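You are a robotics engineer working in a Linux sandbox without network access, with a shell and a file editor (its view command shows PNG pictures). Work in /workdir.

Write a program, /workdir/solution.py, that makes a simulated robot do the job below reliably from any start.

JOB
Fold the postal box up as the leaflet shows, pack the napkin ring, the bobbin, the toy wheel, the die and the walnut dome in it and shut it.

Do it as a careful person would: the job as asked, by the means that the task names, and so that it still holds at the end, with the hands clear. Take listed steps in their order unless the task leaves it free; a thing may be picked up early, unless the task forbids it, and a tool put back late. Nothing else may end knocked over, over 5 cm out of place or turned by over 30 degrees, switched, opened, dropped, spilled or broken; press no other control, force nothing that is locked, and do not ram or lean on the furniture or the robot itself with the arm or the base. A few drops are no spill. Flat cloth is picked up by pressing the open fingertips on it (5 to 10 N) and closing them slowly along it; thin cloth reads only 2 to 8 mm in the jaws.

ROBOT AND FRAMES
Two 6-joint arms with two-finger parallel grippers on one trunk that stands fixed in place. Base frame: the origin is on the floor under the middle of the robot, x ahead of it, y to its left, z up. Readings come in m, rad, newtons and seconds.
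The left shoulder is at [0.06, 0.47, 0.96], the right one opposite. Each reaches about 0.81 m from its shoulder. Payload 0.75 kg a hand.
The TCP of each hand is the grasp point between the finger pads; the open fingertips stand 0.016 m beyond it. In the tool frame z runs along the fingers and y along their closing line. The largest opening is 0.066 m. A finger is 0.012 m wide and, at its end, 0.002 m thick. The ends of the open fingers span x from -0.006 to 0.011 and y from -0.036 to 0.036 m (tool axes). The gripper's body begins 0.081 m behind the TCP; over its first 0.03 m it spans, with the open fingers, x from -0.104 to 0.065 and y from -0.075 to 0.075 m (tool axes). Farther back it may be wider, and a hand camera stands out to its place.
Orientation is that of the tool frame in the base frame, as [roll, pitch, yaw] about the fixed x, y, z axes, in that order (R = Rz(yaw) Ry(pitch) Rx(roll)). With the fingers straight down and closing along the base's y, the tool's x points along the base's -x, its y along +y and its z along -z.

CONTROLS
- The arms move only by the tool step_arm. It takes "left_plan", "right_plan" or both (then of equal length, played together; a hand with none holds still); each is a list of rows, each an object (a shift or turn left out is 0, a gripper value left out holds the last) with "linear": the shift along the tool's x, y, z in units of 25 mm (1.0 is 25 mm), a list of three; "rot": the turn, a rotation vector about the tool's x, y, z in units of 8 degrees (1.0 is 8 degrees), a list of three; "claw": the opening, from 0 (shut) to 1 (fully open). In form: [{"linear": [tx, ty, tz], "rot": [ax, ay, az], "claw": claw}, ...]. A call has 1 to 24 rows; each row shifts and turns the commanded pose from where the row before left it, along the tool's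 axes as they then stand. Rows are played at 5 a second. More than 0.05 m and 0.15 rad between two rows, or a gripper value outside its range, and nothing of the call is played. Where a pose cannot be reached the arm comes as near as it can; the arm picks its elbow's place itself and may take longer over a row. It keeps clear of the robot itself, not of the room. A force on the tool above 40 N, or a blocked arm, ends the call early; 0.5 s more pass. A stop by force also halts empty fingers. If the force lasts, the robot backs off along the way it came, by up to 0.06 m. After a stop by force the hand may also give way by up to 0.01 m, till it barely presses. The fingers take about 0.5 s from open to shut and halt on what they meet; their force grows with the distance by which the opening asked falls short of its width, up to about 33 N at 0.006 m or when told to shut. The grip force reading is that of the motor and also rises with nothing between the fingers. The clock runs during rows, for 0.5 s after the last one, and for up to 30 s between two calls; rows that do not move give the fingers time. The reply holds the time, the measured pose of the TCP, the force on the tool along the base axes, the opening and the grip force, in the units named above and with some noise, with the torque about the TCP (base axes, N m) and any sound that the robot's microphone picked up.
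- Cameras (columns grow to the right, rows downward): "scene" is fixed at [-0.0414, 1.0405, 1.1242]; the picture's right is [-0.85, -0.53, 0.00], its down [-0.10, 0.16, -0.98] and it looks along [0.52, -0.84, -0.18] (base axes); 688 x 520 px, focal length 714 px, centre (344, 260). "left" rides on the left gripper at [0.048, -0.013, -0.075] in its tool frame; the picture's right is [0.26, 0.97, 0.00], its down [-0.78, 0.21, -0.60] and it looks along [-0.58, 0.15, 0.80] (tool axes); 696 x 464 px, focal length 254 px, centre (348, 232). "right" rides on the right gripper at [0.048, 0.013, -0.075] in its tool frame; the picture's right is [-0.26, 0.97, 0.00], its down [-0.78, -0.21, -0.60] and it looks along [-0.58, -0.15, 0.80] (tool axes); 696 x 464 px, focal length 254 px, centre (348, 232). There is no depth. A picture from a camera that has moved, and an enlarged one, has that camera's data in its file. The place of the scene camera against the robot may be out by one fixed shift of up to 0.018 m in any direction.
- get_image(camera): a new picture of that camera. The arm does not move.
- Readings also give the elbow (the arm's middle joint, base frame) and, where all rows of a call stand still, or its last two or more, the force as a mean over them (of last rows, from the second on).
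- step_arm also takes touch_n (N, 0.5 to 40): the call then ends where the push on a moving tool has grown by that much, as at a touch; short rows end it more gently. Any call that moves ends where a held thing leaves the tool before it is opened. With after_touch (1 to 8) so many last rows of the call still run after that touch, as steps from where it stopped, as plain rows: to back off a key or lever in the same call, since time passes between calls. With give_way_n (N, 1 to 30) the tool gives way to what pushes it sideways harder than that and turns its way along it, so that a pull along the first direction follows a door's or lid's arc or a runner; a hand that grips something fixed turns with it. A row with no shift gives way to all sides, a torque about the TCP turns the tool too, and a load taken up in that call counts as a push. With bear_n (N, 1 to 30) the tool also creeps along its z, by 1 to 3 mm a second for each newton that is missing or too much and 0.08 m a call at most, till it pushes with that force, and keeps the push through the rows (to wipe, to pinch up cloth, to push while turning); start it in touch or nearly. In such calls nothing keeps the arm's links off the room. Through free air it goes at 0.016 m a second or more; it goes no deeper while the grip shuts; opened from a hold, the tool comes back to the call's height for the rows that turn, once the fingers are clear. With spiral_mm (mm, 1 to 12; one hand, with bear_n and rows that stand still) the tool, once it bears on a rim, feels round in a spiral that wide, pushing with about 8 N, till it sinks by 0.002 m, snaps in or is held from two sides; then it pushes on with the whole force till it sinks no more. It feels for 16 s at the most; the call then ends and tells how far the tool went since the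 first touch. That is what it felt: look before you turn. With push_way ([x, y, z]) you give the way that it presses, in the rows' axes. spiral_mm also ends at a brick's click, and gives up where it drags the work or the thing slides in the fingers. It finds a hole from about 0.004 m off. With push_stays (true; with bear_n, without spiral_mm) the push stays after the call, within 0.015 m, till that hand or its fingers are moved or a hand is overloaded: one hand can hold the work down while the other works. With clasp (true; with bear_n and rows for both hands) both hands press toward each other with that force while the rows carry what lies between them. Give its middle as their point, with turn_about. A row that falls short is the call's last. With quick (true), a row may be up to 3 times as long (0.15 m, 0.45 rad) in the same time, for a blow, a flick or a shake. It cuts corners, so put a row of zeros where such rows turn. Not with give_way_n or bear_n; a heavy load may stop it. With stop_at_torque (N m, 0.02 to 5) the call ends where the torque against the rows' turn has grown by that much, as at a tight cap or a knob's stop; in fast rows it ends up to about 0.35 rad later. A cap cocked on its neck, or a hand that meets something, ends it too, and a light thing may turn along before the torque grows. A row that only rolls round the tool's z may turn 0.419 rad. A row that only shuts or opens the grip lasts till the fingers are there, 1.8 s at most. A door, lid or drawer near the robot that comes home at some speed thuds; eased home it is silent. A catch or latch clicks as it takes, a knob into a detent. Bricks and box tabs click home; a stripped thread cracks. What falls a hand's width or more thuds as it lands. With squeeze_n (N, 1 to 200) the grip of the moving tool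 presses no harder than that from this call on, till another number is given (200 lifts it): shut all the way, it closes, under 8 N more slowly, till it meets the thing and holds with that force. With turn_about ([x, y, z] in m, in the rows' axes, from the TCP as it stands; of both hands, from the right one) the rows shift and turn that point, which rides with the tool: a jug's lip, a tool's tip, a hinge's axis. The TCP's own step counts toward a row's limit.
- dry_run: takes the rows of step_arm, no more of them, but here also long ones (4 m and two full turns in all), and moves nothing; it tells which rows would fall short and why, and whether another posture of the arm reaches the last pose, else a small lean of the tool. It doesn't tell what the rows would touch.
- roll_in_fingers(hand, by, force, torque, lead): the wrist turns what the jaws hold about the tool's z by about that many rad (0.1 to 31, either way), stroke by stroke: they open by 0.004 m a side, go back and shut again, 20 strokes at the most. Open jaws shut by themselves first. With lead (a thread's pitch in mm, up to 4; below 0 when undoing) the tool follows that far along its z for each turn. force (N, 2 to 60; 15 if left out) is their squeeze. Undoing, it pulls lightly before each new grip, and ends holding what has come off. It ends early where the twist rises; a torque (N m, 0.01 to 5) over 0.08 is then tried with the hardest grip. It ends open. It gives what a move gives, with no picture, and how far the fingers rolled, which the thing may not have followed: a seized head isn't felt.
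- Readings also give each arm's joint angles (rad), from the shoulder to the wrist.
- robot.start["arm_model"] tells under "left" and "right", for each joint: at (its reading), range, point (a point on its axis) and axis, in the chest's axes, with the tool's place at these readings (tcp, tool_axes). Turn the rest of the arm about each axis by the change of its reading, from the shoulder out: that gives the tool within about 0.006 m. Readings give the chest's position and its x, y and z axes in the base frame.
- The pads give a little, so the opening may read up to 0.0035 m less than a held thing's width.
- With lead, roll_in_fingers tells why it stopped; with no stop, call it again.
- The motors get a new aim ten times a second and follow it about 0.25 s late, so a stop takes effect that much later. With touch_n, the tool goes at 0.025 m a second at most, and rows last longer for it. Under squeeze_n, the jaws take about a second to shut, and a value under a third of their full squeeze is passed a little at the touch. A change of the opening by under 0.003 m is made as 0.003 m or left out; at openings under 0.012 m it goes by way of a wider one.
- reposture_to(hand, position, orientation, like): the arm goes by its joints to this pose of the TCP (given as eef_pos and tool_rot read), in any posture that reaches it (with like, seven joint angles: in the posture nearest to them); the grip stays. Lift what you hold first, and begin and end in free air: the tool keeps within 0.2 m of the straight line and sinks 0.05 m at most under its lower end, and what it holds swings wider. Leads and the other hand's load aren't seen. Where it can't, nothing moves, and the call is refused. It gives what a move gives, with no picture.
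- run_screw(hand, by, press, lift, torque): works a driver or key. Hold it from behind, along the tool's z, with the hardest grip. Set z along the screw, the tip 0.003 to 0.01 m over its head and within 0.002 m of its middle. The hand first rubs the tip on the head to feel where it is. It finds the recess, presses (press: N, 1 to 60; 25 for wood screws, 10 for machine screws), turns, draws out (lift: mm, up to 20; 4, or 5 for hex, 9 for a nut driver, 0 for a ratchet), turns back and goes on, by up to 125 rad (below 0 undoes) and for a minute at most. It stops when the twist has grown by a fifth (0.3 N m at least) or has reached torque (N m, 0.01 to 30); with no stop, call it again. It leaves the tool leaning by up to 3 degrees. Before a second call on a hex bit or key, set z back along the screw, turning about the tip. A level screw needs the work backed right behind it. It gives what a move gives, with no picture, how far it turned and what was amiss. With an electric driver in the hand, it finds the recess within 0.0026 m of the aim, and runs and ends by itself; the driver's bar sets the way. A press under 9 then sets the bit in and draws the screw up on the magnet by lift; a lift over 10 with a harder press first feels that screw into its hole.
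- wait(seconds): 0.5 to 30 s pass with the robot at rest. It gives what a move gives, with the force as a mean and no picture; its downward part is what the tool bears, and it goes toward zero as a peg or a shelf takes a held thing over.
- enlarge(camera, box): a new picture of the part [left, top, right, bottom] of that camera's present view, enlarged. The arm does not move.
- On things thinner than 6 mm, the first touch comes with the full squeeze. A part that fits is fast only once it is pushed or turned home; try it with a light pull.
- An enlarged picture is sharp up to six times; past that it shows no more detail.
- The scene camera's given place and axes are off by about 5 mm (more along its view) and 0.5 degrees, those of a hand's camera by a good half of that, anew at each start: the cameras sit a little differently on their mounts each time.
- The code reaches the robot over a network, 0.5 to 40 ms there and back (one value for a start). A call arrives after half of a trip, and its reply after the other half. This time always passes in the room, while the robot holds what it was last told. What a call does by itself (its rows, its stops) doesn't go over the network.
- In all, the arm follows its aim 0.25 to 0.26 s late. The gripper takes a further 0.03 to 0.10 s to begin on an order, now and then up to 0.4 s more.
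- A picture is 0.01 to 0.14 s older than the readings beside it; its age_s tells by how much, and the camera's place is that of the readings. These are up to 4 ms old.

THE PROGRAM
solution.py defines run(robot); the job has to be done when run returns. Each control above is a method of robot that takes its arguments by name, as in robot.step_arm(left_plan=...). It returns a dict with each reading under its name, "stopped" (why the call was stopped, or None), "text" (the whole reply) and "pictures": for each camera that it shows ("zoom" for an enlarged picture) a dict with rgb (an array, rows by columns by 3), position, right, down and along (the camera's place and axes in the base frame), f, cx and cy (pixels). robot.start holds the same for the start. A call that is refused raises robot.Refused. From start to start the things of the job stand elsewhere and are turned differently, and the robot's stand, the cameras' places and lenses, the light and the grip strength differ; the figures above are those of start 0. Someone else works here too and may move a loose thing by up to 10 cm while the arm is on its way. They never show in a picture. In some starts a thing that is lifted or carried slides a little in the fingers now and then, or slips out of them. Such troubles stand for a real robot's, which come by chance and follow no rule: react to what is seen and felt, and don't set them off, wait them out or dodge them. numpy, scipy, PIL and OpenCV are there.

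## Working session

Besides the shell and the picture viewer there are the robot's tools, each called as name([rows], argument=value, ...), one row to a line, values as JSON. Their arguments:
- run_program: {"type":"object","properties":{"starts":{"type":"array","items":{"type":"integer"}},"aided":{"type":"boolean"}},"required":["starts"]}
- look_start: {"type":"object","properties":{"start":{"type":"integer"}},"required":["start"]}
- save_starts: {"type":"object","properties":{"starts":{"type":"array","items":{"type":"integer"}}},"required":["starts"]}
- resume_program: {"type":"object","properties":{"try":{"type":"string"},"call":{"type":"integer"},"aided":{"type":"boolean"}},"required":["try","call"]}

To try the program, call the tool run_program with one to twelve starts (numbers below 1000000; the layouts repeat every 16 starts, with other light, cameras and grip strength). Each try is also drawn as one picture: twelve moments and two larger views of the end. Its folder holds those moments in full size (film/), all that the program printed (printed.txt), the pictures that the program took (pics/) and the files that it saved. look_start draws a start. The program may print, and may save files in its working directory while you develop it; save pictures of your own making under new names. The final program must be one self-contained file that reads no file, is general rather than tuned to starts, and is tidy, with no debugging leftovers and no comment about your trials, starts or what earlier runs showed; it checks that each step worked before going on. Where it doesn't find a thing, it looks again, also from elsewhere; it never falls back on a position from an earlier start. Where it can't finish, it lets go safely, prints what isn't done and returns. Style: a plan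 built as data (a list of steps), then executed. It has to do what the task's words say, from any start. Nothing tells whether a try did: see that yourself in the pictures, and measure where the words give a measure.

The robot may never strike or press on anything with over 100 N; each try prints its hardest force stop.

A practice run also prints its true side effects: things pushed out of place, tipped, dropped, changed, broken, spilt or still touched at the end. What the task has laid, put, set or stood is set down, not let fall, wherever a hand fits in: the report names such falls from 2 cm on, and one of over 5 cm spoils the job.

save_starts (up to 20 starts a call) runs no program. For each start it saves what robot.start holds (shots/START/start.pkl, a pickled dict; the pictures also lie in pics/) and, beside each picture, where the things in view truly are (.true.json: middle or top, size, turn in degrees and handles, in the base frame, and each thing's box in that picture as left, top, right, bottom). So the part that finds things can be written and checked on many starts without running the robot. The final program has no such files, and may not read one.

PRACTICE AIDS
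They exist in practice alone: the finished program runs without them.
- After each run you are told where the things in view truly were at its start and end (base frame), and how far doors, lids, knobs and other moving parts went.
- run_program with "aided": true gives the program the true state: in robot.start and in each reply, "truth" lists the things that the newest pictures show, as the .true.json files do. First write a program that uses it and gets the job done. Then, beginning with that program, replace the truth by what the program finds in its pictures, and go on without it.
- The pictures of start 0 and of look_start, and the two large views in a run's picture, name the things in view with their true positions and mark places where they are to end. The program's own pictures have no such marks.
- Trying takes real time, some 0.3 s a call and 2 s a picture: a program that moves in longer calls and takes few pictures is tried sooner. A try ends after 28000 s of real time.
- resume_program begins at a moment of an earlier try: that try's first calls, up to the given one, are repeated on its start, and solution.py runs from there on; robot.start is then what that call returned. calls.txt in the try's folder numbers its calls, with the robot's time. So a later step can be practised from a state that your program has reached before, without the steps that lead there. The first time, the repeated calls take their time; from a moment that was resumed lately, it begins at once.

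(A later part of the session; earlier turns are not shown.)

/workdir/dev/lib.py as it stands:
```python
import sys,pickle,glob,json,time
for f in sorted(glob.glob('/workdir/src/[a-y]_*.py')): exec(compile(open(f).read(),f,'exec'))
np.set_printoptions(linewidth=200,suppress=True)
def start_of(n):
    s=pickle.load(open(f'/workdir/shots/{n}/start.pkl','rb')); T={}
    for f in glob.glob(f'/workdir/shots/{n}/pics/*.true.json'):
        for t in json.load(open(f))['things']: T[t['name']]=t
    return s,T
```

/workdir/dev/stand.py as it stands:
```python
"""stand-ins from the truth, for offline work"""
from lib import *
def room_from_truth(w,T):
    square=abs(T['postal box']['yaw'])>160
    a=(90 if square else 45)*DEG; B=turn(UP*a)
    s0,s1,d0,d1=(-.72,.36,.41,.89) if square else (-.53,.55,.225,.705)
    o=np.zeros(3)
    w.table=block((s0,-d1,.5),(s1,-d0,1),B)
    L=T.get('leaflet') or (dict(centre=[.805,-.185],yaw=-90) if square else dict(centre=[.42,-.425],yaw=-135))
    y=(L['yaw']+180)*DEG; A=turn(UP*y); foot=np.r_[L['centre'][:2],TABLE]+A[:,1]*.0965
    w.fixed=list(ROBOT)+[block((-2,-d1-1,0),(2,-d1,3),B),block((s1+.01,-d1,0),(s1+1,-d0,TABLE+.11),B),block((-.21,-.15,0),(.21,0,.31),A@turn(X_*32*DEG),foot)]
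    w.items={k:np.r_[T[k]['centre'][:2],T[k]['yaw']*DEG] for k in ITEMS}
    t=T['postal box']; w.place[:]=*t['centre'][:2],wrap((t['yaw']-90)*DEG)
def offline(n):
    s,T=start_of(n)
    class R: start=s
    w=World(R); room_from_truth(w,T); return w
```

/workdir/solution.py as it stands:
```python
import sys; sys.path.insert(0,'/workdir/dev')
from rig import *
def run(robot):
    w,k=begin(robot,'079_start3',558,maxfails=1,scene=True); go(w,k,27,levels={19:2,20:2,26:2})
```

```bash
cd /workdir; ls; wc -l src/*.py dev/*.py; cat src/j_two.py
```

```text
dev
pics
runs
shots
solution.py
src
start0
summ.py
    66 src/a_math.py
    94 src/b_card.py
   181 src/c_vision.py
   257 src/d_arm.py
   140 src/e_space.py
   219 src/f_world.py
    44 src/g_survey.py
   238 src/i_fold.py
   472 src/j_two.py
   174 src/k_items.py
   307 src/l_plan.py
    44 src/m_run.py
    73 dev/base.py
    17 dev/cal1.py
    34 dev/cal2.py
    21 dev/cal3.py
   141 dev/card.py
    46 dev/dry.py
     5 dev/ed.py
    29 dev/env1.py
    68 dev/exp.py
     6 dev/fake.py
    54 dev/fing1.py
     7 dev/fl.py
    44 dev/geo1.py
    13 dev/geo2.py
    23 dev/geo3.py
    26 dev/id.py
    26 dev/id2.py
     7 dev/id3.py
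    18 dev/jl.py
     7 dev/jl2.py
     8 dev/lg.py
     8 dev/lib.py
    13 dev/mont.py
    15 dev/mount.py
    12 dev/plot.py
   132 dev/prim.py
    31 dev/prim2.py
    82 dev/prim3.py
   100 dev/prim4.py
    57 dev/prim5.py
    33 dev/prim6.py
   138 dev/prim7.py
   133 dev/prim8.py
    20 dev/reg.py
    15 dev/reg2.py
   113 dev/rig.py
    17 dev/stand.py
  3828 total


# ---------------------------------------------------------------- steps for two hands
# The card springs back harder than the box is heavy, so one hand pins the box while the other works.

def pins(spots, solids, for_fingers, sides=range(0, 360, 30)):
    """Ways to pin the box with shut fingertips at one of these points (mm), leaning to one of these sides."""
    ways = []
    for spot, lean, side, yaw in product(spots, (0, 12, 22, 32, 41), sides, range(0, 360, 90)):
        if lean or side < sides[0] + 90:
            at = np.array(spot) * MM + UP * 4.8 * MM * sin(lean)
            pose = tool_at(at, leaning(lean * DEG, level(side * DEG)), level((side + yaw) * DEG), 0, 4 * MM)
            way = Way([raised(pose, 0.06), pose], (lean / 60) ** 2, [at * [1, 1, 0]])
            if way.room(solids, for_fingers) > 0:
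                ways.append(way)
    return ways


def take_places(world, way, pose, force):
    """Bring the working hand to its first pose and pin the box with the other."""
    holder = way.holders[0]
    above = world.to_base(holder.pose(0))
    if world.crowded(way.hand, pose) and world.crowded(holder.hand, above):
        world.rest(holder.hand)
    elif world.crowded(way.hand, pose):
        world.travel(holder.hand, above)
    world.travel(way.hand, pose)
    pin(world, holder, force)


def pin(world, way, force):
    arm = world.arms[way.hand]
    world.travel(arm.hand, world.to_base(way.pose(0)))
    world.look(arm.hand)
    pose = world.to_base(way.pose(1))
    arm.move([raised(pose, 10 * MM)], step=12 * MM, free=True)
    arm.settle(*raised(pose, 7 * MM)[:2], tries=1)
    arm.move([pose], step=4 * MM, rest=0)
    arm.bear(pose, force)
    note(world, arm, "pin")
    if arm.force[2] < 0.5 * force or arm.pose()[0][2] < pose[0][2] - 8 * MM:
        raise Failed("the box is not pinned")


def unpin(world, way):
    """Lift the pinning hand and draw it away from the other."""
    arm = world.arms[way.hand]
    p, R = arm.pose(arm.goal)
    away = unit(unit((p - arm.other.pose()[0]) * [1, 1, 0]) + 0.5 * unit((shoulder(arm.hand) - p) * [1, 1, 0]))
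    for far in (1, 0.5, 0):
        poses = [(p + UP * up + away * out * far, R) for up, out in ((0.015, 0), (0.06, 0.02), (0.075, 0.07))]
        if joint_margin(np.array([arm.joints_for(*pose) for pose in poses])) > -0.05:
            break
    arm.move(poses, step=20 * MM)


class Ear:
    """Take an ear by its faces and swing it in about its upright crease, far enough to stay."""

    tries = 3
    GRIP = 36, 24                                               # from the crease and from the base

    def __init__(self, name):
        self.name, self.side = name, name.split()[0] + " side"
        self.what = f"turn the {name} in"

    def done(self, world):
        return bend(world.angles, self.name) > 68

    def result(self, angles):
        return bent(angles, self.name, 80)

    def pose(self, flip, lean, side, angle, lift=0.0, opening=0.0):
        u, v = 1 if "front" in self.name else -1, 1 if "right" in self.name else -1
        E, t = panel_frames({self.side: side * DEG, self.name: angle * DEG})[self.name]
        R = turn(unit(cross(E @ (u, 0, 0), UP)) * lean * DEG) @ axes(E @ (0, -v, 0), flip * E[:, 2])
        at = E @ (u * (83.2 + self.GRIP[0]), v * (81.5 + self.GRIP[1]), 0) * MM + t
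        return at - R @ TIP + UP * lift * MM, R, opening * MM

    def ways(self, angles):
        start, corner = bend(angles, self.name), PANELS[self.name]["at"]
        spots = [spot for spot in ((160, 55, 1.5), (160, -55, 1.5), (40, 0, 1.5), (-170, 0, 1.5), (-270, 0, 1.5))
                 if np.linalg.norm(np.array(spot) * MM - corner) > 0.14]
        holders, ways = pins(spots, panel_solids(angles, 8 * MM), panel_solids(angles, 4 * MM)), []
        for *grip, role in product((1, -1), (0, 10, -10), ("front", "back")):
            way = Way([self.pose(*grip, 87, start, 45, 30), *(self.pose(*grip, 87, a) for a in np.linspace(start, 163, 7)),
                       self.pose(*grip, 87, 92, 50, 24)], abs(grip[1]) / 100, [corner * [0.8, 0.65, 0]], grip=grip)
            ways.append(way.held_by(role, holders))
        return ways

    def do(self, world, way):
        arm = world.arms[way.hand]

        def at(*figures):
            return world.to_base(self.pose(*way.grip, *figures))

        take_places(world, way, at(bend(world.angles, self.side), bend(world.angles, self.name), 45, 30), 20)
        world.look(arm.hand, [self.side, self.name])
        rest, start = bend(world.angles, self.side), bend(world.angles, self.name)
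        side = np.clip(rest, 84, 87)
        arm.move([at(rest, start, 22, 30)], free=True)
        arm.move([at(rest, start, 0, 30)], free=True)
        arm.grip(0, squeeze_n=200)
        note(world, arm, "grip")
        if not 0.8 * MM < arm.width < 4.5 * MM:
            raise Failed("the ear is not in the fingers")
        arm.move([at(side, a, 1) for a in np.linspace(start, 163, 23)[1:]], spin=8.3 * DEG, step=12 * MM, rest=0)
        note(world, arm, "over", 2)
        arm.move([at(side, a, 1) for a in np.linspace(163, 92, 10)[1:]], spin=8.3 * DEG, step=10 * MM, rest=0)
        arm.move([at(side, 92, 1, 24)])
        arm.move([at(side, 92, 50, 24)], step=12 * MM)
        unpin(world, way.holders[0])
        world.angles = self.result(world.angles)
        world.disturbed()
        world.inspect(arm.hand, [self.side, self.name])


class Lock:
    """Sweep the front wall up with the outer fingertip and roll the inner wall over the ears with the inner."""

    tries = 4
    what = "lock the front wall"
    WALLS = ["front wall", "wall top", "inner wall"]

    def done(self, world):
        return bend(world.angles, "front wall") > 78 and bend(world.angles, "inner wall") > 166

    def result(self, angles):
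        return {**angles, **dict.fromkeys([*self.WALLS, "right front ear", "left front ear"], 90 * DEG)}

    @staticmethod
    def approach(jaws, angles, tilt):
        """Poses that come down beyond the wall, and slide the outer fingertip along the table till it is under it."""
        beyond = np.cumsum((43, 7, 43) * np.cos(np.cumsum([angles[name] for name in Lock.WALLS]))).max() + 10
        near = 56 if bend(angles, "front wall") < 20 else 38
        return [jaws.outer(tilt, 66, *at) for at in ((beyond, 55), (max(beyond, near), 10), (near, 4), (near, 0), (27, 0))]

    @staticmethod
    def swept(jaws, tilt, angle):
        return jaws.outer(tilt, 66, 28 * cos(angle) + 1.5 * sin(angle), 28 * sin(angle))

    @staticmethod
    def hooked(jaws, tilt, angle):
        """The pose that holds the front wall upright and the inner wall at an angle to it."""
        top = np.interp(angle, (60, 140, 180), (22, 52, 90))
        out, up = -7 * sin(top) - 30 * sin(angle) + 1.5 * cos(angle), 43 + 7 * cos(top) + 30 * cos(angle) + 1.5 * sin(angle)
        tilt = np.clip(np.arctan2(28 - up, 2.5 - out) / DEG, tilt, 5)
        return jaws.inner(tilt, (2.5 - out) / cos(tilt), out, up)

    def ways(self, angles):
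        solids, ways = panel_solids(angles, 8 * MM), []
        holders = pins([(0, 0, 1.5), (-20, 0, 1.5)], solids, panel_solids(angles, 4 * MM))
        pressers = pins([(81.2, v, 47.5) for v in (-62, 62)], solids, (), (90, 270))
        for tilt, along, flip, lean in product((-45, -37), (0, 22, -22), (1, -1), range(-36, 37, 9)):
            jaws = Jaws("front wall", angles, along, flip, lean)
            down, roll = self.approach(jaws, angles, tilt), [self.hooked(jaws, tilt, a) for a in (55, 105, 135, 178)]
            way = Way([*down[:2], down[-1], *roll, raised(roll[-1], 0.06)],
                      (lean / 55) ** 2 + (tilt + 45) / 40 + abs(along) / 300, [jaws.at], jaws=jaws, tilt=tilt)
            if way.room(solids) > 0:
                ways.append(way.held_by("front", holders, slice(5)).held_by("front", pressers, slice(6, 7)))
        return ways

    def do(self, world, way):
        arm, jaws, (holder, presser) = world.arms[way.hand], way.jaws, way.holders
        take_places(world, way, world.to_base(self.approach(jaws, world.angles, way.tilt)[0]), 25)
        world.look(arm.hand, self.WALLS)
        inwards = -box_frame(world.place)[1] @ jaws.out
        self.raise_wall(world, arm, way, inwards)
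        start = bend(world.angles, "inner wall")
        for a in (min(start, 80) - 8, 78, 91, 104, 116, 128, 140, 152, 168):
            if a == 116:
                unpin(world, holder)
            force = inwards * np.interp(a, (70, 100), (5, 0)) - UP * np.interp(a, (start, start + 20), (0, 5))
            arm.trace([world.to_base(self.hooked(jaws, way.tilt, a))], -jaws.flip * (a < 135), force, squeeze_n=200)
            note(world, arm, f"roll {a:.0f}")
            if np.linalg.norm(arm.pose(arm.goal)[0] - arm.pose()[0]) > 16 * MM:
                raise Failed("the inner wall does not go over")
        world.angles = {**self.result(world.angles), "wall top": 48 * DEG, "inner wall": 120 * DEG}
        world.place[:2] += (inwards * (2.5 - jaws.tip(world, arm, 1)[0]) * MM)[:2]
        world.disturbed(2 * MM, DEG)
        arm.clicked = False
        pin(world, presser, 29)
        for opening in (9.5, 14, 6, 14, 9.5, 14):
            note(world, arm, "pressed", 2)
            if arm.clicked:
                break
            arm.grip(opening * MM)
            if opening > 10:
                arm.other.bear(world.to_base(presser.pose(1)), 32, shares=(1,))
                note(world, arm.other, "more")
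        arm.grip(26 * MM)
        unpin(world, presser)
        p, R = arm.pose()
        arm.move([(p + UP * 0.085, R)], step=12 * MM)
        world.angles = self.result(world.angles)
        world.disturbed(8 * MM, 3 * DEG)
        world.rest(holder.hand)
        world.inspect(arm.hand, self.WALLS)

    def raise_wall(self, world, arm, way, inwards):
        jaws = way.jaws
        _, beyond, near, down, under = map(world.to_base, self.approach(jaws, world.angles, way.tilt))
        arm.move([beyond], free=True)
        arm.move([near], free=True)
        arm.bear(down, 7, jaws.flip, (1, 1))
        note(world, arm, "low", 2)
        flat = bend(world.angles, "front wall") < 20
        for share in (0.3, 0.65, 1, 1, 1):
            arm.press([(down[0] + (under[0] - down[0]) * share, *down[1:])], 6, jaws.flip, shove=inwards * (3 + 3 * flat))
            note(world, arm, "wedge")
            out = jaws.tip(world, arm, 1)[0]
            if out < 31 or (arm.pose(arm.goal)[0] - arm.pose()[0]) @ inwards > 14 * MM:
                break
        if out > 35:
            raise Failed("the finger does not get under the front wall")
        arm.trim = np.zeros(6)
        for arc in ((8, 16, 24, 32, 40), (48, 55, 62, 68), (74, 79, 83), (86,)):
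            force = 7 * (inwards * sin(arc[-1]) + UP * cos(arc[-1]))
            arm.trace([world.to_base(self.swept(jaws, way.tilt, a)) for a in arc], jaws.flip, force, most=9)
            note(world, arm, f"sweep {arc[-1]:.0f}")
        arm.insist(world.to_base(self.swept(jaws, way.tilt, 87)), jaws.flip, force)
        note(world, arm, "upright", 2)
        if jaws.tip(world, arm, 1)[1] > 38:
            raise Failed("the finger is too high on the front wall")


def lid_height(angles):
    """How high the lid's end is, mm."""
    return crease("lid flap", angles)[0][2] / MM


class Lift:
    """Take the lid by its flap and lift it, pulled taut, till its end stays off the table."""

    tries = 3
    what = "lift the lid"

    def done(self, world):
        return lid_height(world.angles) > 32

    def result(self, angles):
        return {**angles, "back wall": 18 * DEG}

    @staticmethod
    def pose(angles, back, along, flip, lean, out=15.0, opening=0.0):
        """The hold on the flap: as the lid lies, or with the lid straight and the back wall at an angle."""
        E, t = panel_frames(angles if back is None else {**angles, "back wall": back * DEG, "lid": 0.0})["lid flap"]
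        R = axes(E[:, 0], flip * E[:, 2]) @ turn(Y_ * lean * DEG)
        return E @ (-292.4 - out, along, 0) * MM + t - R @ TIP, R, opening * MM

    def ways(self, angles):
        solids = panel_solids(angles, 8 * MM)
        holders, ways = pins([(-25, 0, 1.5), (0, 0, 1.5)], solids, panel_solids(angles, 4 * MM)), []
        for top, along, flip, lean in product((60, 50), (0, 25, -25), (1, -1), (0, 12, -12, 24, -24)):
            grip = along, flip, lean
            way = Way([self.pose(angles, None, *grip, 65, 30), *(self.pose(angles, b, *grip) for b in (None, 25, top)),
                       self.pose(angles, top / 2 - 3, *grip, 65, 30)],
                      (lean / 45) ** 2 + abs(along) / 200 + (60 - top) / 50, [(-0.08, 0, 0)], grip=grip, top=top)
            if way.room(solids) > 0:
                ways.append(way.held_by("back", holders))
        return ways

    def do(self, world, way):
        arm = world.arms[way.hand]

        def at(back, *more):
            return world.to_base(self.pose(world.angles, back, *way.grip, *more))

        take_places(world, way, at(None, 65, 30), 25)
        world.look(arm.hand, ["lid flap"])
        arm.move([at(None, 42, 30)], free=True)
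        arm.move([at(None, 15, 30)], free=True)
        arm.grip(0, squeeze_n=200)
        note(world, arm, "grip", 2)
        if not 0.8 * MM < arm.width < 4.5 * MM:
            raise Failed("the flap is not in the fingers")
        rest, B = springs_back("back wall", way.top - 12), box_frame(world.place)[1]
        up = np.linspace(np.arcsin(lid_height(world.angles) / 206) / DEG, way.top, 16)[1:]
        for part, pull in ((up[:9], 7), (up[9:], 7), (np.linspace(way.top, rest, 7)[1:], 0)):
            arm.play([(arm.joints_for(*at(back)[:2]), 0.0, 0, 0, B @ (-cos(back), 0, sin(back)) * pull) for back in part])
            note(world, arm, f"lid {part[-1]:.0f}", 2)
        arm.grip(30 * MM)
        arm.move([at(rest, 65, 30)], step=12 * MM)
        unpin(world, way.holders[0])
        world.angles = {**world.angles, "back wall": rest * DEG}
        world.disturbed()
        world.inspect(arm.hand, ["back wall", "lid", "lid flap"])


class Raise:
    """Push the lid from behind with shut fingertips till the back wall stands."""

    tries = 3
    what = "raise the back wall"

    def done(self, world):
        return lid_height(world.angles) > 105

    def result(self, angles):
        return {**angles, "back wall": 44 * DEG, "lid": 0.0}

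    @staticmethod
    def pose(back, lid, flip, side, lean, off=0.0):
        """The pose that holds the lid at these angles, or stays so many mm behind it."""
        E, t = panel_frames({"back wall": back * DEG, "lid": lid * DEG})["lid"]
        slope, inset = min(lean - (11.5 if flip < 0 else 20), 90 - back - lid), np.interp(back + lid, (100, 140), (28, 95))
        at = E @ (-292.4, 0, -1.5) * MM + t + (inset * np.array([sin(slope), 0, -cos(slope)]) - off * X_) * MM
        R = turn(X_ * side * DEG) @ axes(leaning(lean * DEG, -X_), flip * Y_)
        return at - R @ (TIP - X_ * flip * 4.8 * MM), R, 6 * MM

    @staticmethod
    def course(angles):
        """The back wall's and the lid's angles along the way."""
        back, lid = bend(angles, "back wall"), bend(angles, "lid")
        return np.linspace((back, lid), (88, max(lid, 11) + 10 * (lid > 20)), int((88 - back) / 5) + 2)

    def swings(self, angles, course, leans):
        """The hand's figures, poses and cost for each way to push the lid along a course."""
        for hand in product((1, -1), (0, 15, -15, 28, -28), leans):
            first = self.pose(*course[0], *hand, 32)
            poses = [raised(first, 0.05), first, *(self.pose(*step, *hand) for step in course[::-4][::-1])]
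            yield hand, poses, (hand[1] / 55) ** 2 + (hand[2] < leans[0]) * 0.15 + (hand[0] > 0) * 0.1

    @staticmethod
    def passed(angles, course):
        return [solid for back, lid in course[::-4]
                for solid in panel_solids({**angles, "back wall": back * DEG, "lid": lid * DEG}, 10 * MM)]

    def ways(self, angles):
        course, solids = self.course(angles), panel_solids(angles, 6 * MM)
        holders = pins([(0, 0, 1.5), (25, 0, 1.5)], self.passed(angles, course), panel_solids(angles, 4 * MM))
        ways = [Way(poses, cost, [(-0.08, 0, 0), (0.08, 0, 0)], figures=hand)
                for hand, poses, cost in self.swings(angles, course, (34, 24))]
        return [way.held_by("back", holders) for way in ways if way.room(solids) > 0]

    def push(self, world, way):
        """Pin the box and push the lid along its course. Gives the hand's poses as a function, and the last angles."""
        arm = world.arms[way.hand]

        def at(step, off=0.0):
            return world.to_base(self.pose(*step, *way.figures, off))

        take_places(world, way, raised(at(self.course(world.angles)[0], 32), 0.05), 22)
        world.look(arm.hand, ["back wall", "lid"])
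        course = self.course(world.angles)
        arm.move([at(course[0], 32)], step=10 * MM, free=True)
        for part in np.array_split(course, 2):
            arm.move([at(step) for step in part], step=16 * MM, rest=0)
            note(world, arm, f"swing {part[-1].round()}", 2)
        return at, course[-1]

    def do(self, world, way):
        arm, (at, last) = world.arms[way.hand], self.push(world, way)
        back = np.linspace(last, (42, 0), 9)[1:]
        arm.move([at(step) for step in back] + [at(back[-1], 15), raised(at(back[-1], 15), 0.05)], step=20 * MM)
        unpin(world, way.holders[0])
        world.angles = self.result(world.angles)
        world.disturbed()
        world.inspect(arm.hand, ["back wall", "lid"])


class Shut(Raise):
    """Lay the lid over, brace the box from behind, and tuck the flap in. Its spring is what holds the lid."""

    what = "shut the lid"
    LEVEL = np.linspace((88, 48), (88, 70), 6)[1:]              # the lid's way on once the box is no longer pinned

    def done(self, world):
        return lid_height(world.angles) < 52

    def result(self, angles):
        return {**angles, **dict.fromkeys(["back wall", "lid", "lid flap"], 90 * DEG)}

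    @staticmethod
    def course(angles):
        rising = Raise.course(angles)
        return np.vstack([rising, np.linspace(rising[-1], (88, 48), 8)[1:]]) if rising[-1, 1] < 44 else rising

    @staticmethod
    def bracing(flip, side, behind=0.0, up=0.0):
        """One fingertip on the table and the other at the back wall."""
        R = turn(X_ * side * DEG) @ axes(leaning(32 * DEG, -X_), flip * np.array([cos(32), 0, sin(32)]))
        at = np.array([-138.5 - behind, 0, up - 1.5 + 4.8 * abs(sin(side))]) * MM
        at[1] -= 0.056 * flip * R[1, 1]
        return at - R @ (TIP - Y_ * flip * 0.028), R, 0.056

    @staticmethod
    def tucking(flip, lean, slope, beyond, off=0.0):
        """One fingertip on the lid, which has this slope, and the other before the flap, so far beyond its crease."""
        E, t = panel_frames({"back wall": 88 * DEG, "lid": (92 - slope) * DEG})["lid"]
        R = axes(E @ (20, 0, 48), flip * E @ (-48, 0, 20)) @ turn(Y_ * lean * DEG)
        return E @ (-268.4 - beyond, 0, 8.5 - off - 4.8 * abs(sin(lean))) * MM + t - R @ TIP, R, 0.052

    def ways(self, angles):
        course, solids, ways = self.course(angles), panel_solids(self.result(angles), 6 * MM), []
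        holders = pins([(83.2, v, 44.5) for v in (0, 35, -35)], self.passed(angles, course),
                       panel_solids(angles, 4 * MM, Lock.WALLS + NAMES[1:7]))
        tuckers = [Way([self.tucking(*hand, *at) for at in ((22, 30, 45), (17, -5), (9, -5), (0, 20), (17, 29))],
                       (hand[1] / 55) ** 2, [(0.08, 0, 0)], figures=hand)
                   for hand in product((1, -1), range(-30, 31, 10))]
        for (hand, poses, cost), flip in product(self.swings(angles, course, (32,)), (1, -1)):
            n, brace = len(poses), (flip, hand[1] * 0.7)
            poses = [*poses, self.pose(*self.LEVEL[-1], *hand), self.bracing(*brace, 15, 50), self.bracing(*brace)]
            way = Way(poses, cost, [(-0.14, 0, 0), (0.08, 0, 0)], figures=hand, brace=brace)
            if way.room(solids) > 0:
                ways.append(way.held_by("back", holders, slice(n)).held_by("back", tuckers, slice(n, None)))
        return ways

    def do(self, world, way):
        arm, (holder, tucker) = world.arms[way.hand], way.holders

        def tucking(*figures):
            return world.to_base(self.tucking(*tucker.figures, *figures))

        at, last = self.push(world, way)
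        unpin(world, holder)
        arm.move([at(step) for step in self.LEVEL if step[1] > last[1]], step=6 * MM)
        note(world, arm, "level", 2)
        world.angles = {**world.angles, "back wall": 88 * DEG, "lid": 70 * DEG}
        world.disturbed(3 * MM, DEG)
        world.travel(tucker.hand, tucking(22, 30, 45))
        world.look(tucker.hand, ["lid", "lid flap"])
        arm.other.move([tucking(22, 30, 15)], step=10 * MM, free=True)
        arm.other.move([tucking(22, 30), tucking(17, 29)], step=4 * MM)
        note(world, arm.other, "on lid", 2)
        world.angles["lid"] = 75 * DEG
        self.brace(world, arm, way)
        self.tuck(world, arm.other, tucking, tucker.figures[0])
        p, R = arm.pose()
        arm.move([(p + UP * 0.006, R), (p + UP * 0.07 - level(world.place[2]) * 0.03, R)], step=12 * MM)
        p, R = arm.other.pose()
        arm.other.move([(p + UP * 0.02, R)], step=3 * MM)
        note(world, arm.other, "off", 2)
        arm.other.move([(p + UP * 0.05 + level(world.place[2]) * 0.02, R)], step=8 * MM)
        world.angles = self.result(world.angles)
        world.disturbed()
        world.inspect(tucker.hand, ["back wall", "lid"])

    def brace(self, world, arm, way):
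        def at(*figures):
            return world.to_base(self.bracing(*way.brace, *figures))

        (p, R), forwards = arm.pose(arm.goal), level(world.place[2])
        arm.move([(p + UP * 0.015 - forwards * 0.008, R), (p + UP * 0.03 - forwards * 0.07, R)], step=12 * MM)
        arm.swing(arm.joints_for(*at(15, 50)[:2]), 0.056)
        arm.move([at(12, 7)], step=10 * MM, free=True)
        arm.settle(*at(2, 6)[:2], tries=1)
        arm.move([at()], step=3 * MM, rest=0)
        arm.bear(at(), 24, -way.brace[0])
        note(world, arm, "braced", 2)
        world.shift(world.place + forwards * (world.point_in_box(arm.tip(way.brace[0]))[0] + 0.0895))

    @staticmethod
    def tuck(world, arm, at, finger):
        back = -level(world.place[2])
        for beyond, force in (((24, 18, 13), 1), ((9, 5), 4), ((1, -2), 6), ((-5,), 7)):
            arm.trace([at(17, b) for b in beyond], finger, back * force - UP * 1.5, most=9)
            note(world, arm, f"tuck {beyond[-1]}")
        arm.insist(at(17, -5), finger, back * 7 - UP * 1.5)
        note(world, arm, "tucked", 2)
        for slopes in ((15, 13, 11), (9,)):
            arm.trace([at(slope, -5) for slope in slopes], finger, back * 7 - UP * 1.5, most=9)
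        arm.insist(at(9, -5), finger, back * 7 - UP * 1.5)
        note(world, arm, "entered", 2)
        arm.trim = np.zeros(6)
        for beyond, force in (((-2, 2), 3), ((9, 16, 22), 0)):
            arm.trace([at(9, b) for b in beyond], finger, back * force - UP * 2, most=4)
        note(world, arm, "clear", 2)
        for slopes in ((7, 5, 3), (1, -1)):
            arm.trace([at(slope, 22) for slope in slopes], -finger, -UP * 4, most=6)
        arm.insist(at(-1, 22), -finger, -UP * 4)
        note(world, arm, "home", 2)
```

```bash
cd /workdir; cat dev/rig.py; cat dev/s.sh; cat dev/o.sh
```

```text
from lib import *
import lib, traceback
from stand import room_from_truth
class Counted:
    """counts the robot's calls so that a try can be resumed at a mark"""
    def __init__(s,robot,n=0): s.r=robot; s.n=n; s.start=robot.start; s.Refused=robot.Refused; s.truth={}; s.clock=0
    def __getattr__(s,k):
        if k.startswith('_'): raise AttributeError(k)
        def call(**o):
            s.n+=1; r=getattr(s.r,k)(**o); s.clock=r.get('clock',s.clock)
            if r.get('pictures'): s.truth={t['name']:t for t in r.get('truth',[])}; TRUE.update(s.truth)
            for l in r['text'].split('\n'):
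                if re.search('(?i)sound|microphone|click|thud|crack',l): print('   SOUND',s.n,l[:100])
            if k=='step_arm' and 'w' in OPT:
                h='left' if 'left_plan' in o else 'right'; a=OPT['w'].arms[h]
                LOG.append(dict(n=s.n,h=h,aim=inverse(h,*a.command),goal=a.goal.copy(),sense=a.sense.copy(),bias=a.bias.copy(),trim=a.trim.copy(),boost=a.boost,rows=len(o[h+'_plan']),r={k:v for k,v in r.items() if k.startswith(h) or k in('stopped','clock')},by=sys._getframe(3).f_code.co_name))
            if r.get('stopped'): print('   STOP',s.n,r['stopped'][:120])
            return r
        return call
LOG=[]; LAST={}; SHOTS=[]; TRUE={}; OPT=dict(level=1,sync=True,scene=False)
def tell(w):
    d={k[11:]:round(t['now']) for k,t in w.robot.truth.items() if 'now' in t}
    for k,t in w.robot.truth.items():
        if k=='postal box': d['box']=(*t['centre'][:2],(t['yaw']-90)%360,t['tilt'])
        if k in ITEMS: d[k]=(*t['centre'],t['tilt'])
    def differs(a,b): return a!=b if np.isscalar(a) or np.isscalar(b) else (np.abs(np.subtract(a,b))>([.0025,.0025,1.5 if a[2]>1 else .002,1.5])).any()
    ch={k:v for k,v in d.items() if differs(LAST.get(k,0),v)}; LAST.update(ch)
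    if ch: print('   T',w.robot.n,str(ch).replace("'",''))
_picture=World.picture
def picture(w,hand):
    pic=_picture(w,hand); n=w.robot.n
    cv2.imwrite(f'p{n:04d}.png',pic['rgb'][...,::-1]); a=w.arms[hand]
    SHOTS.append(dict(n=n,hand=hand,pic={k:v for k,v in pic.items() if k!='rgb'},cam=w.camera(hand),x=w.x.copy(),P=w.P.copy(),angles=dict(w.angles),q=a.q.copy(),width=a.width,mount=a.mount,travel=a.travel,truth=dict(TRUE),shown=list(w.robot.truth),tag=sys._getframe(1).f_code.co_name,step=OPT.get('step'),items=pickle.loads(pickle.dumps((w.items,w.packed)))))
    tell(w); return pic
World.picture=picture
def true_angles(w): return {**w.angles,**{k[11:]:t['now']*DEG for k,t in TRUE.items() if 'now' in t and k[11:] in PANELS}}
def true_place(): t=TRUE['postal box']; return np.r_[t['centre'][:2],wrap((t['yaw']-90)*DEG)]
def scene_shot(w):
    pic=OPT['scenepic']; c,R=stated_camera(pic); t,B=box_frame(w.place)
    px,d=project(pic,c,R,t+B@(-.04,0,.06)); h=pic['f']*.17/d
    box=[int(max(0,px[0]-h*1.3)),int(max(0,px[1]-h)),int(min(688,px[0]+h*1.3)),int(min(520,px[1]+h))]
    z=w.robot.enlarge(camera='scene',box=box)['pictures']['zoom']; cv2.imwrite(f's{w.robot.n:04d}.png',z['rgb'][...,::-1]); tell(w)
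def note(w,arm,tag,level=1):
    if w is None: print('     ',tag,arm.force.round()); return
    t=[(w.point_in_box(arm.tip(f))/MM).round(1) for f in (1,-1)]; g=arm.pose(arm.goal); p=arm.pose()
    B=box_frame(w.place)[1]
    print(f'  {w.robot.n} {tag}: {arm.hand[0]} tips {t[0]} {t[1]} lag {((g[0]-p[0])@B/MM).round(1)} F {(arm.force@B).round()} w {arm.width/MM:.1f}/{arm.opening/MM:.1f} sq {arm.squeeze:.0f}'.replace('  ',' ').replace('  ',' '))
    if level>1 and OPT['level']>1:
        if OPT['scene']: scene_shot(w)
        else: w.picture(arm.hand)
def report(w,route):
    B=w.table[1]; f=lambda pl:f'{(pl[:2]@B[:2,:2]*[1,-1]).round(3)} {pl[2]/DEG:.0f}'
    pl,ways,ch,_,c=route[0]; way=chosen(ways,ch)
    print(f'  route from {f(w.place)} ->',f(pl) if (pl!=w.place).any() else 'here',way.hand,f'cost {way.cost:.2f} score {1.3-c**(1/3):.2f}',{k:v for k,v in way.__dict__.items() if k in('most','flip','tilt','grip','top','figures')},(way.jaws.flip,way.jaws.lean) if hasattr(way,'jaws') else '')
def seen(w,hand,fit,free):
    if fit is None: print('  look: no fit'); return
    ta=true_angles(w); x=w.x+fit['gain']@fit['x'][:6]; e=x[36:]-true_place()
    print(f"  {w.robot.n} look {hand[0]} n {len(fit['good'])} good {fit['good'].mean():.2f} dx {(fit['x'][:3]/MM).round(1)} err {(e[:2]/MM).round(1)} {wrap(e[2])/DEG:.1f}",{k:(round(fit['angles'][k]/DEG),round(ta[k]/DEG)) for k in free} or '')
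def fresh_angles(w,free):
    fresh=dict(w.robot.truth)
    for cam in ('scene','left','right'):
        if all('postal box '+k in fresh for k in free): break
        w.robot.get_image(camera=cam); fresh.update(w.robot.truth)
    SHOTS[-1]['truth']=dict(TRUE); SHOTS[-1]['shown']=list(fresh); tell(w)
    if any('postal box '+k not in fresh for k in free): print('  NO TRUTH for some of',free)
    return {k[11:]:t['now']*DEG for k,t in fresh.items() if 'now' in t and k[11:] in PANELS}
def measure(w,hand,free,doubt):
    view=View(w.picture(hand)); SHOTS[-1]['free']=list(free); ta=fresh_angles(w,free); w.angles={**w.angles,**ta}
    fit=w.fit(hand,view,free)
    if not fit or fit['good'].mean()<.7:
        print('  SYNC place'); w.shift(true_place()); w.disturbed(); fit=w.fit(hand,view,free)
    print(f'  doubt {doubt:.1f}',end=''); seen(w,hand,fit,free)
    if fit and fit['good'].mean()>.55: w.take_in(fit)
    w.angles={**w.angles,**ta}
def spot(w,hand,name):
    w.picture(hand); SHOTS[-1]['name']=name; t=TRUE[name]; w.items[name]=np.r_[t['centre'][:2]+(w.place-true_place())[:2],t['yaw']*DEG]
def lost(w,name,at): print('LOST',name,at); raise SystemExit
def find_box(w):
    w.robot.get_image(camera='scene'); w.angles=true_angles(w); w.shift(true_place()); w.disturbed(); OPT['fails']=OPT.get('fails',0)+1
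    if OPT['fails']>OPT.get('maxfails',2): raise SystemExit
    w.inspect('right')
World.spot=spot; World.lost=lost; World.find_box=find_box
lib.note=note; lib.report=report; lib.seen=seen; lib.measure=measure
def state(w,k):
    d={k:v for k,v in w.__dict__.items() if k not in('robot','arms')}
    return pickle.dumps((d,{h:{k:v for k,v in a.__dict__.items() if k not in('robot','errors','view','other')} for h,a in w.arms.items()},LAST,TRUE,k))
def mark(w,k,extra=''):
    open(f'mark{w.robot.n}.pkl','wb').write(state(w,k)); print('MARK',w.robot.n,f'{w.robot.clock:.0f}s {time.time()-OPT["t0"]:.0f}s  [{k}]',extra); done()
def begin(robot,run=None,call=0,**opt):
    sys.stdout=open('out.txt','w',buffering=1); OPT.update(opt,t0=time.time())
    w=World(Counted(robot,call)); k=0; OPT['w']=w
    if run:
        d,arms,last,true,k=pickle.load(open(glob.glob(f'/workdir/runs/{run}*/mark{call}.pkl')[0],'rb'))
        w.x[:]=d.pop('x'); w.__dict__.update(d); LAST.update(last); TRUE.update(true)
        for h,a in w.arms.items(): a.__dict__.update(arms[h])
        pics=pickle.load(open(glob.glob(f'/workdir/runs/{run}*/pics.pkl')[0],'rb'))
    else: pics=robot.start['pictures']; TRUE.update({t['name']:t for t in robot.start.get('truth',[])})
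    pickle.dump(pics,open('pics.pkl','wb')); OPT['scenepic']=pics['scene']
    for h,a in w.arms.items(): a.view=View(pics[h])
    return w,k
def truth_survey(w):
    pics=w.robot.start['pictures']
    for h,a in w.arms.items(): a.mount,g=fit_mount(pics[h],h,a.width); print(h,g)
    room_from_truth(w,TRUE); w.disturbed(.005,.02); w.rest('left'); w.inspect('right'); w.rest('right'); w.inspect('left')
def go(w,k0,k1=99,levels={},plan=None):
    plan=plan or make_plan(); P=Planner(w)
    try:
        for k in range(k0,min(k1,len(plan))):
            OPT['step']=k; OPT['level']=levels.get(k,1); mark(w,k,plan[k].what); carry_out(w,P,plan[k:])
        mark(w,k+1,'end')
    except (Exception,SystemExit): traceback.print_exc(file=sys.stdout,limit=-3,chain=False)
    finally: done()
def done(): pickle.dump(SHOTS,open('shots.pkl','wb')); pickle.dump(LOG,open('log.pkl','wb'))
#!/bin/bash
# s.sh run call k1 [levels] [opts]
cat > /workdir/solution.py <<F
import sys; sys.path.insert(0,'/workdir/dev')
from rig import *
def run(robot):
    w,k=begin(robot,'$1',$2,${5:-maxfails=1}); go(w,k,$3,levels={$4})
F
#!/bin/bash
# o.sh run [exclude-regex]
for f in /workdir/runs/$1*/out.txt; do echo "== $f"; grep -Ev "look [lr].*good (1.00|0.9)${2:+|$2}" $f | sed -E 's/ [rl] tips//; s/\. /  /g; s/\.\]/]/g; s/  +/ /g; s/\[ /[/g; s/ \]/]/g' | cut -c1-${W:-150}; done
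```

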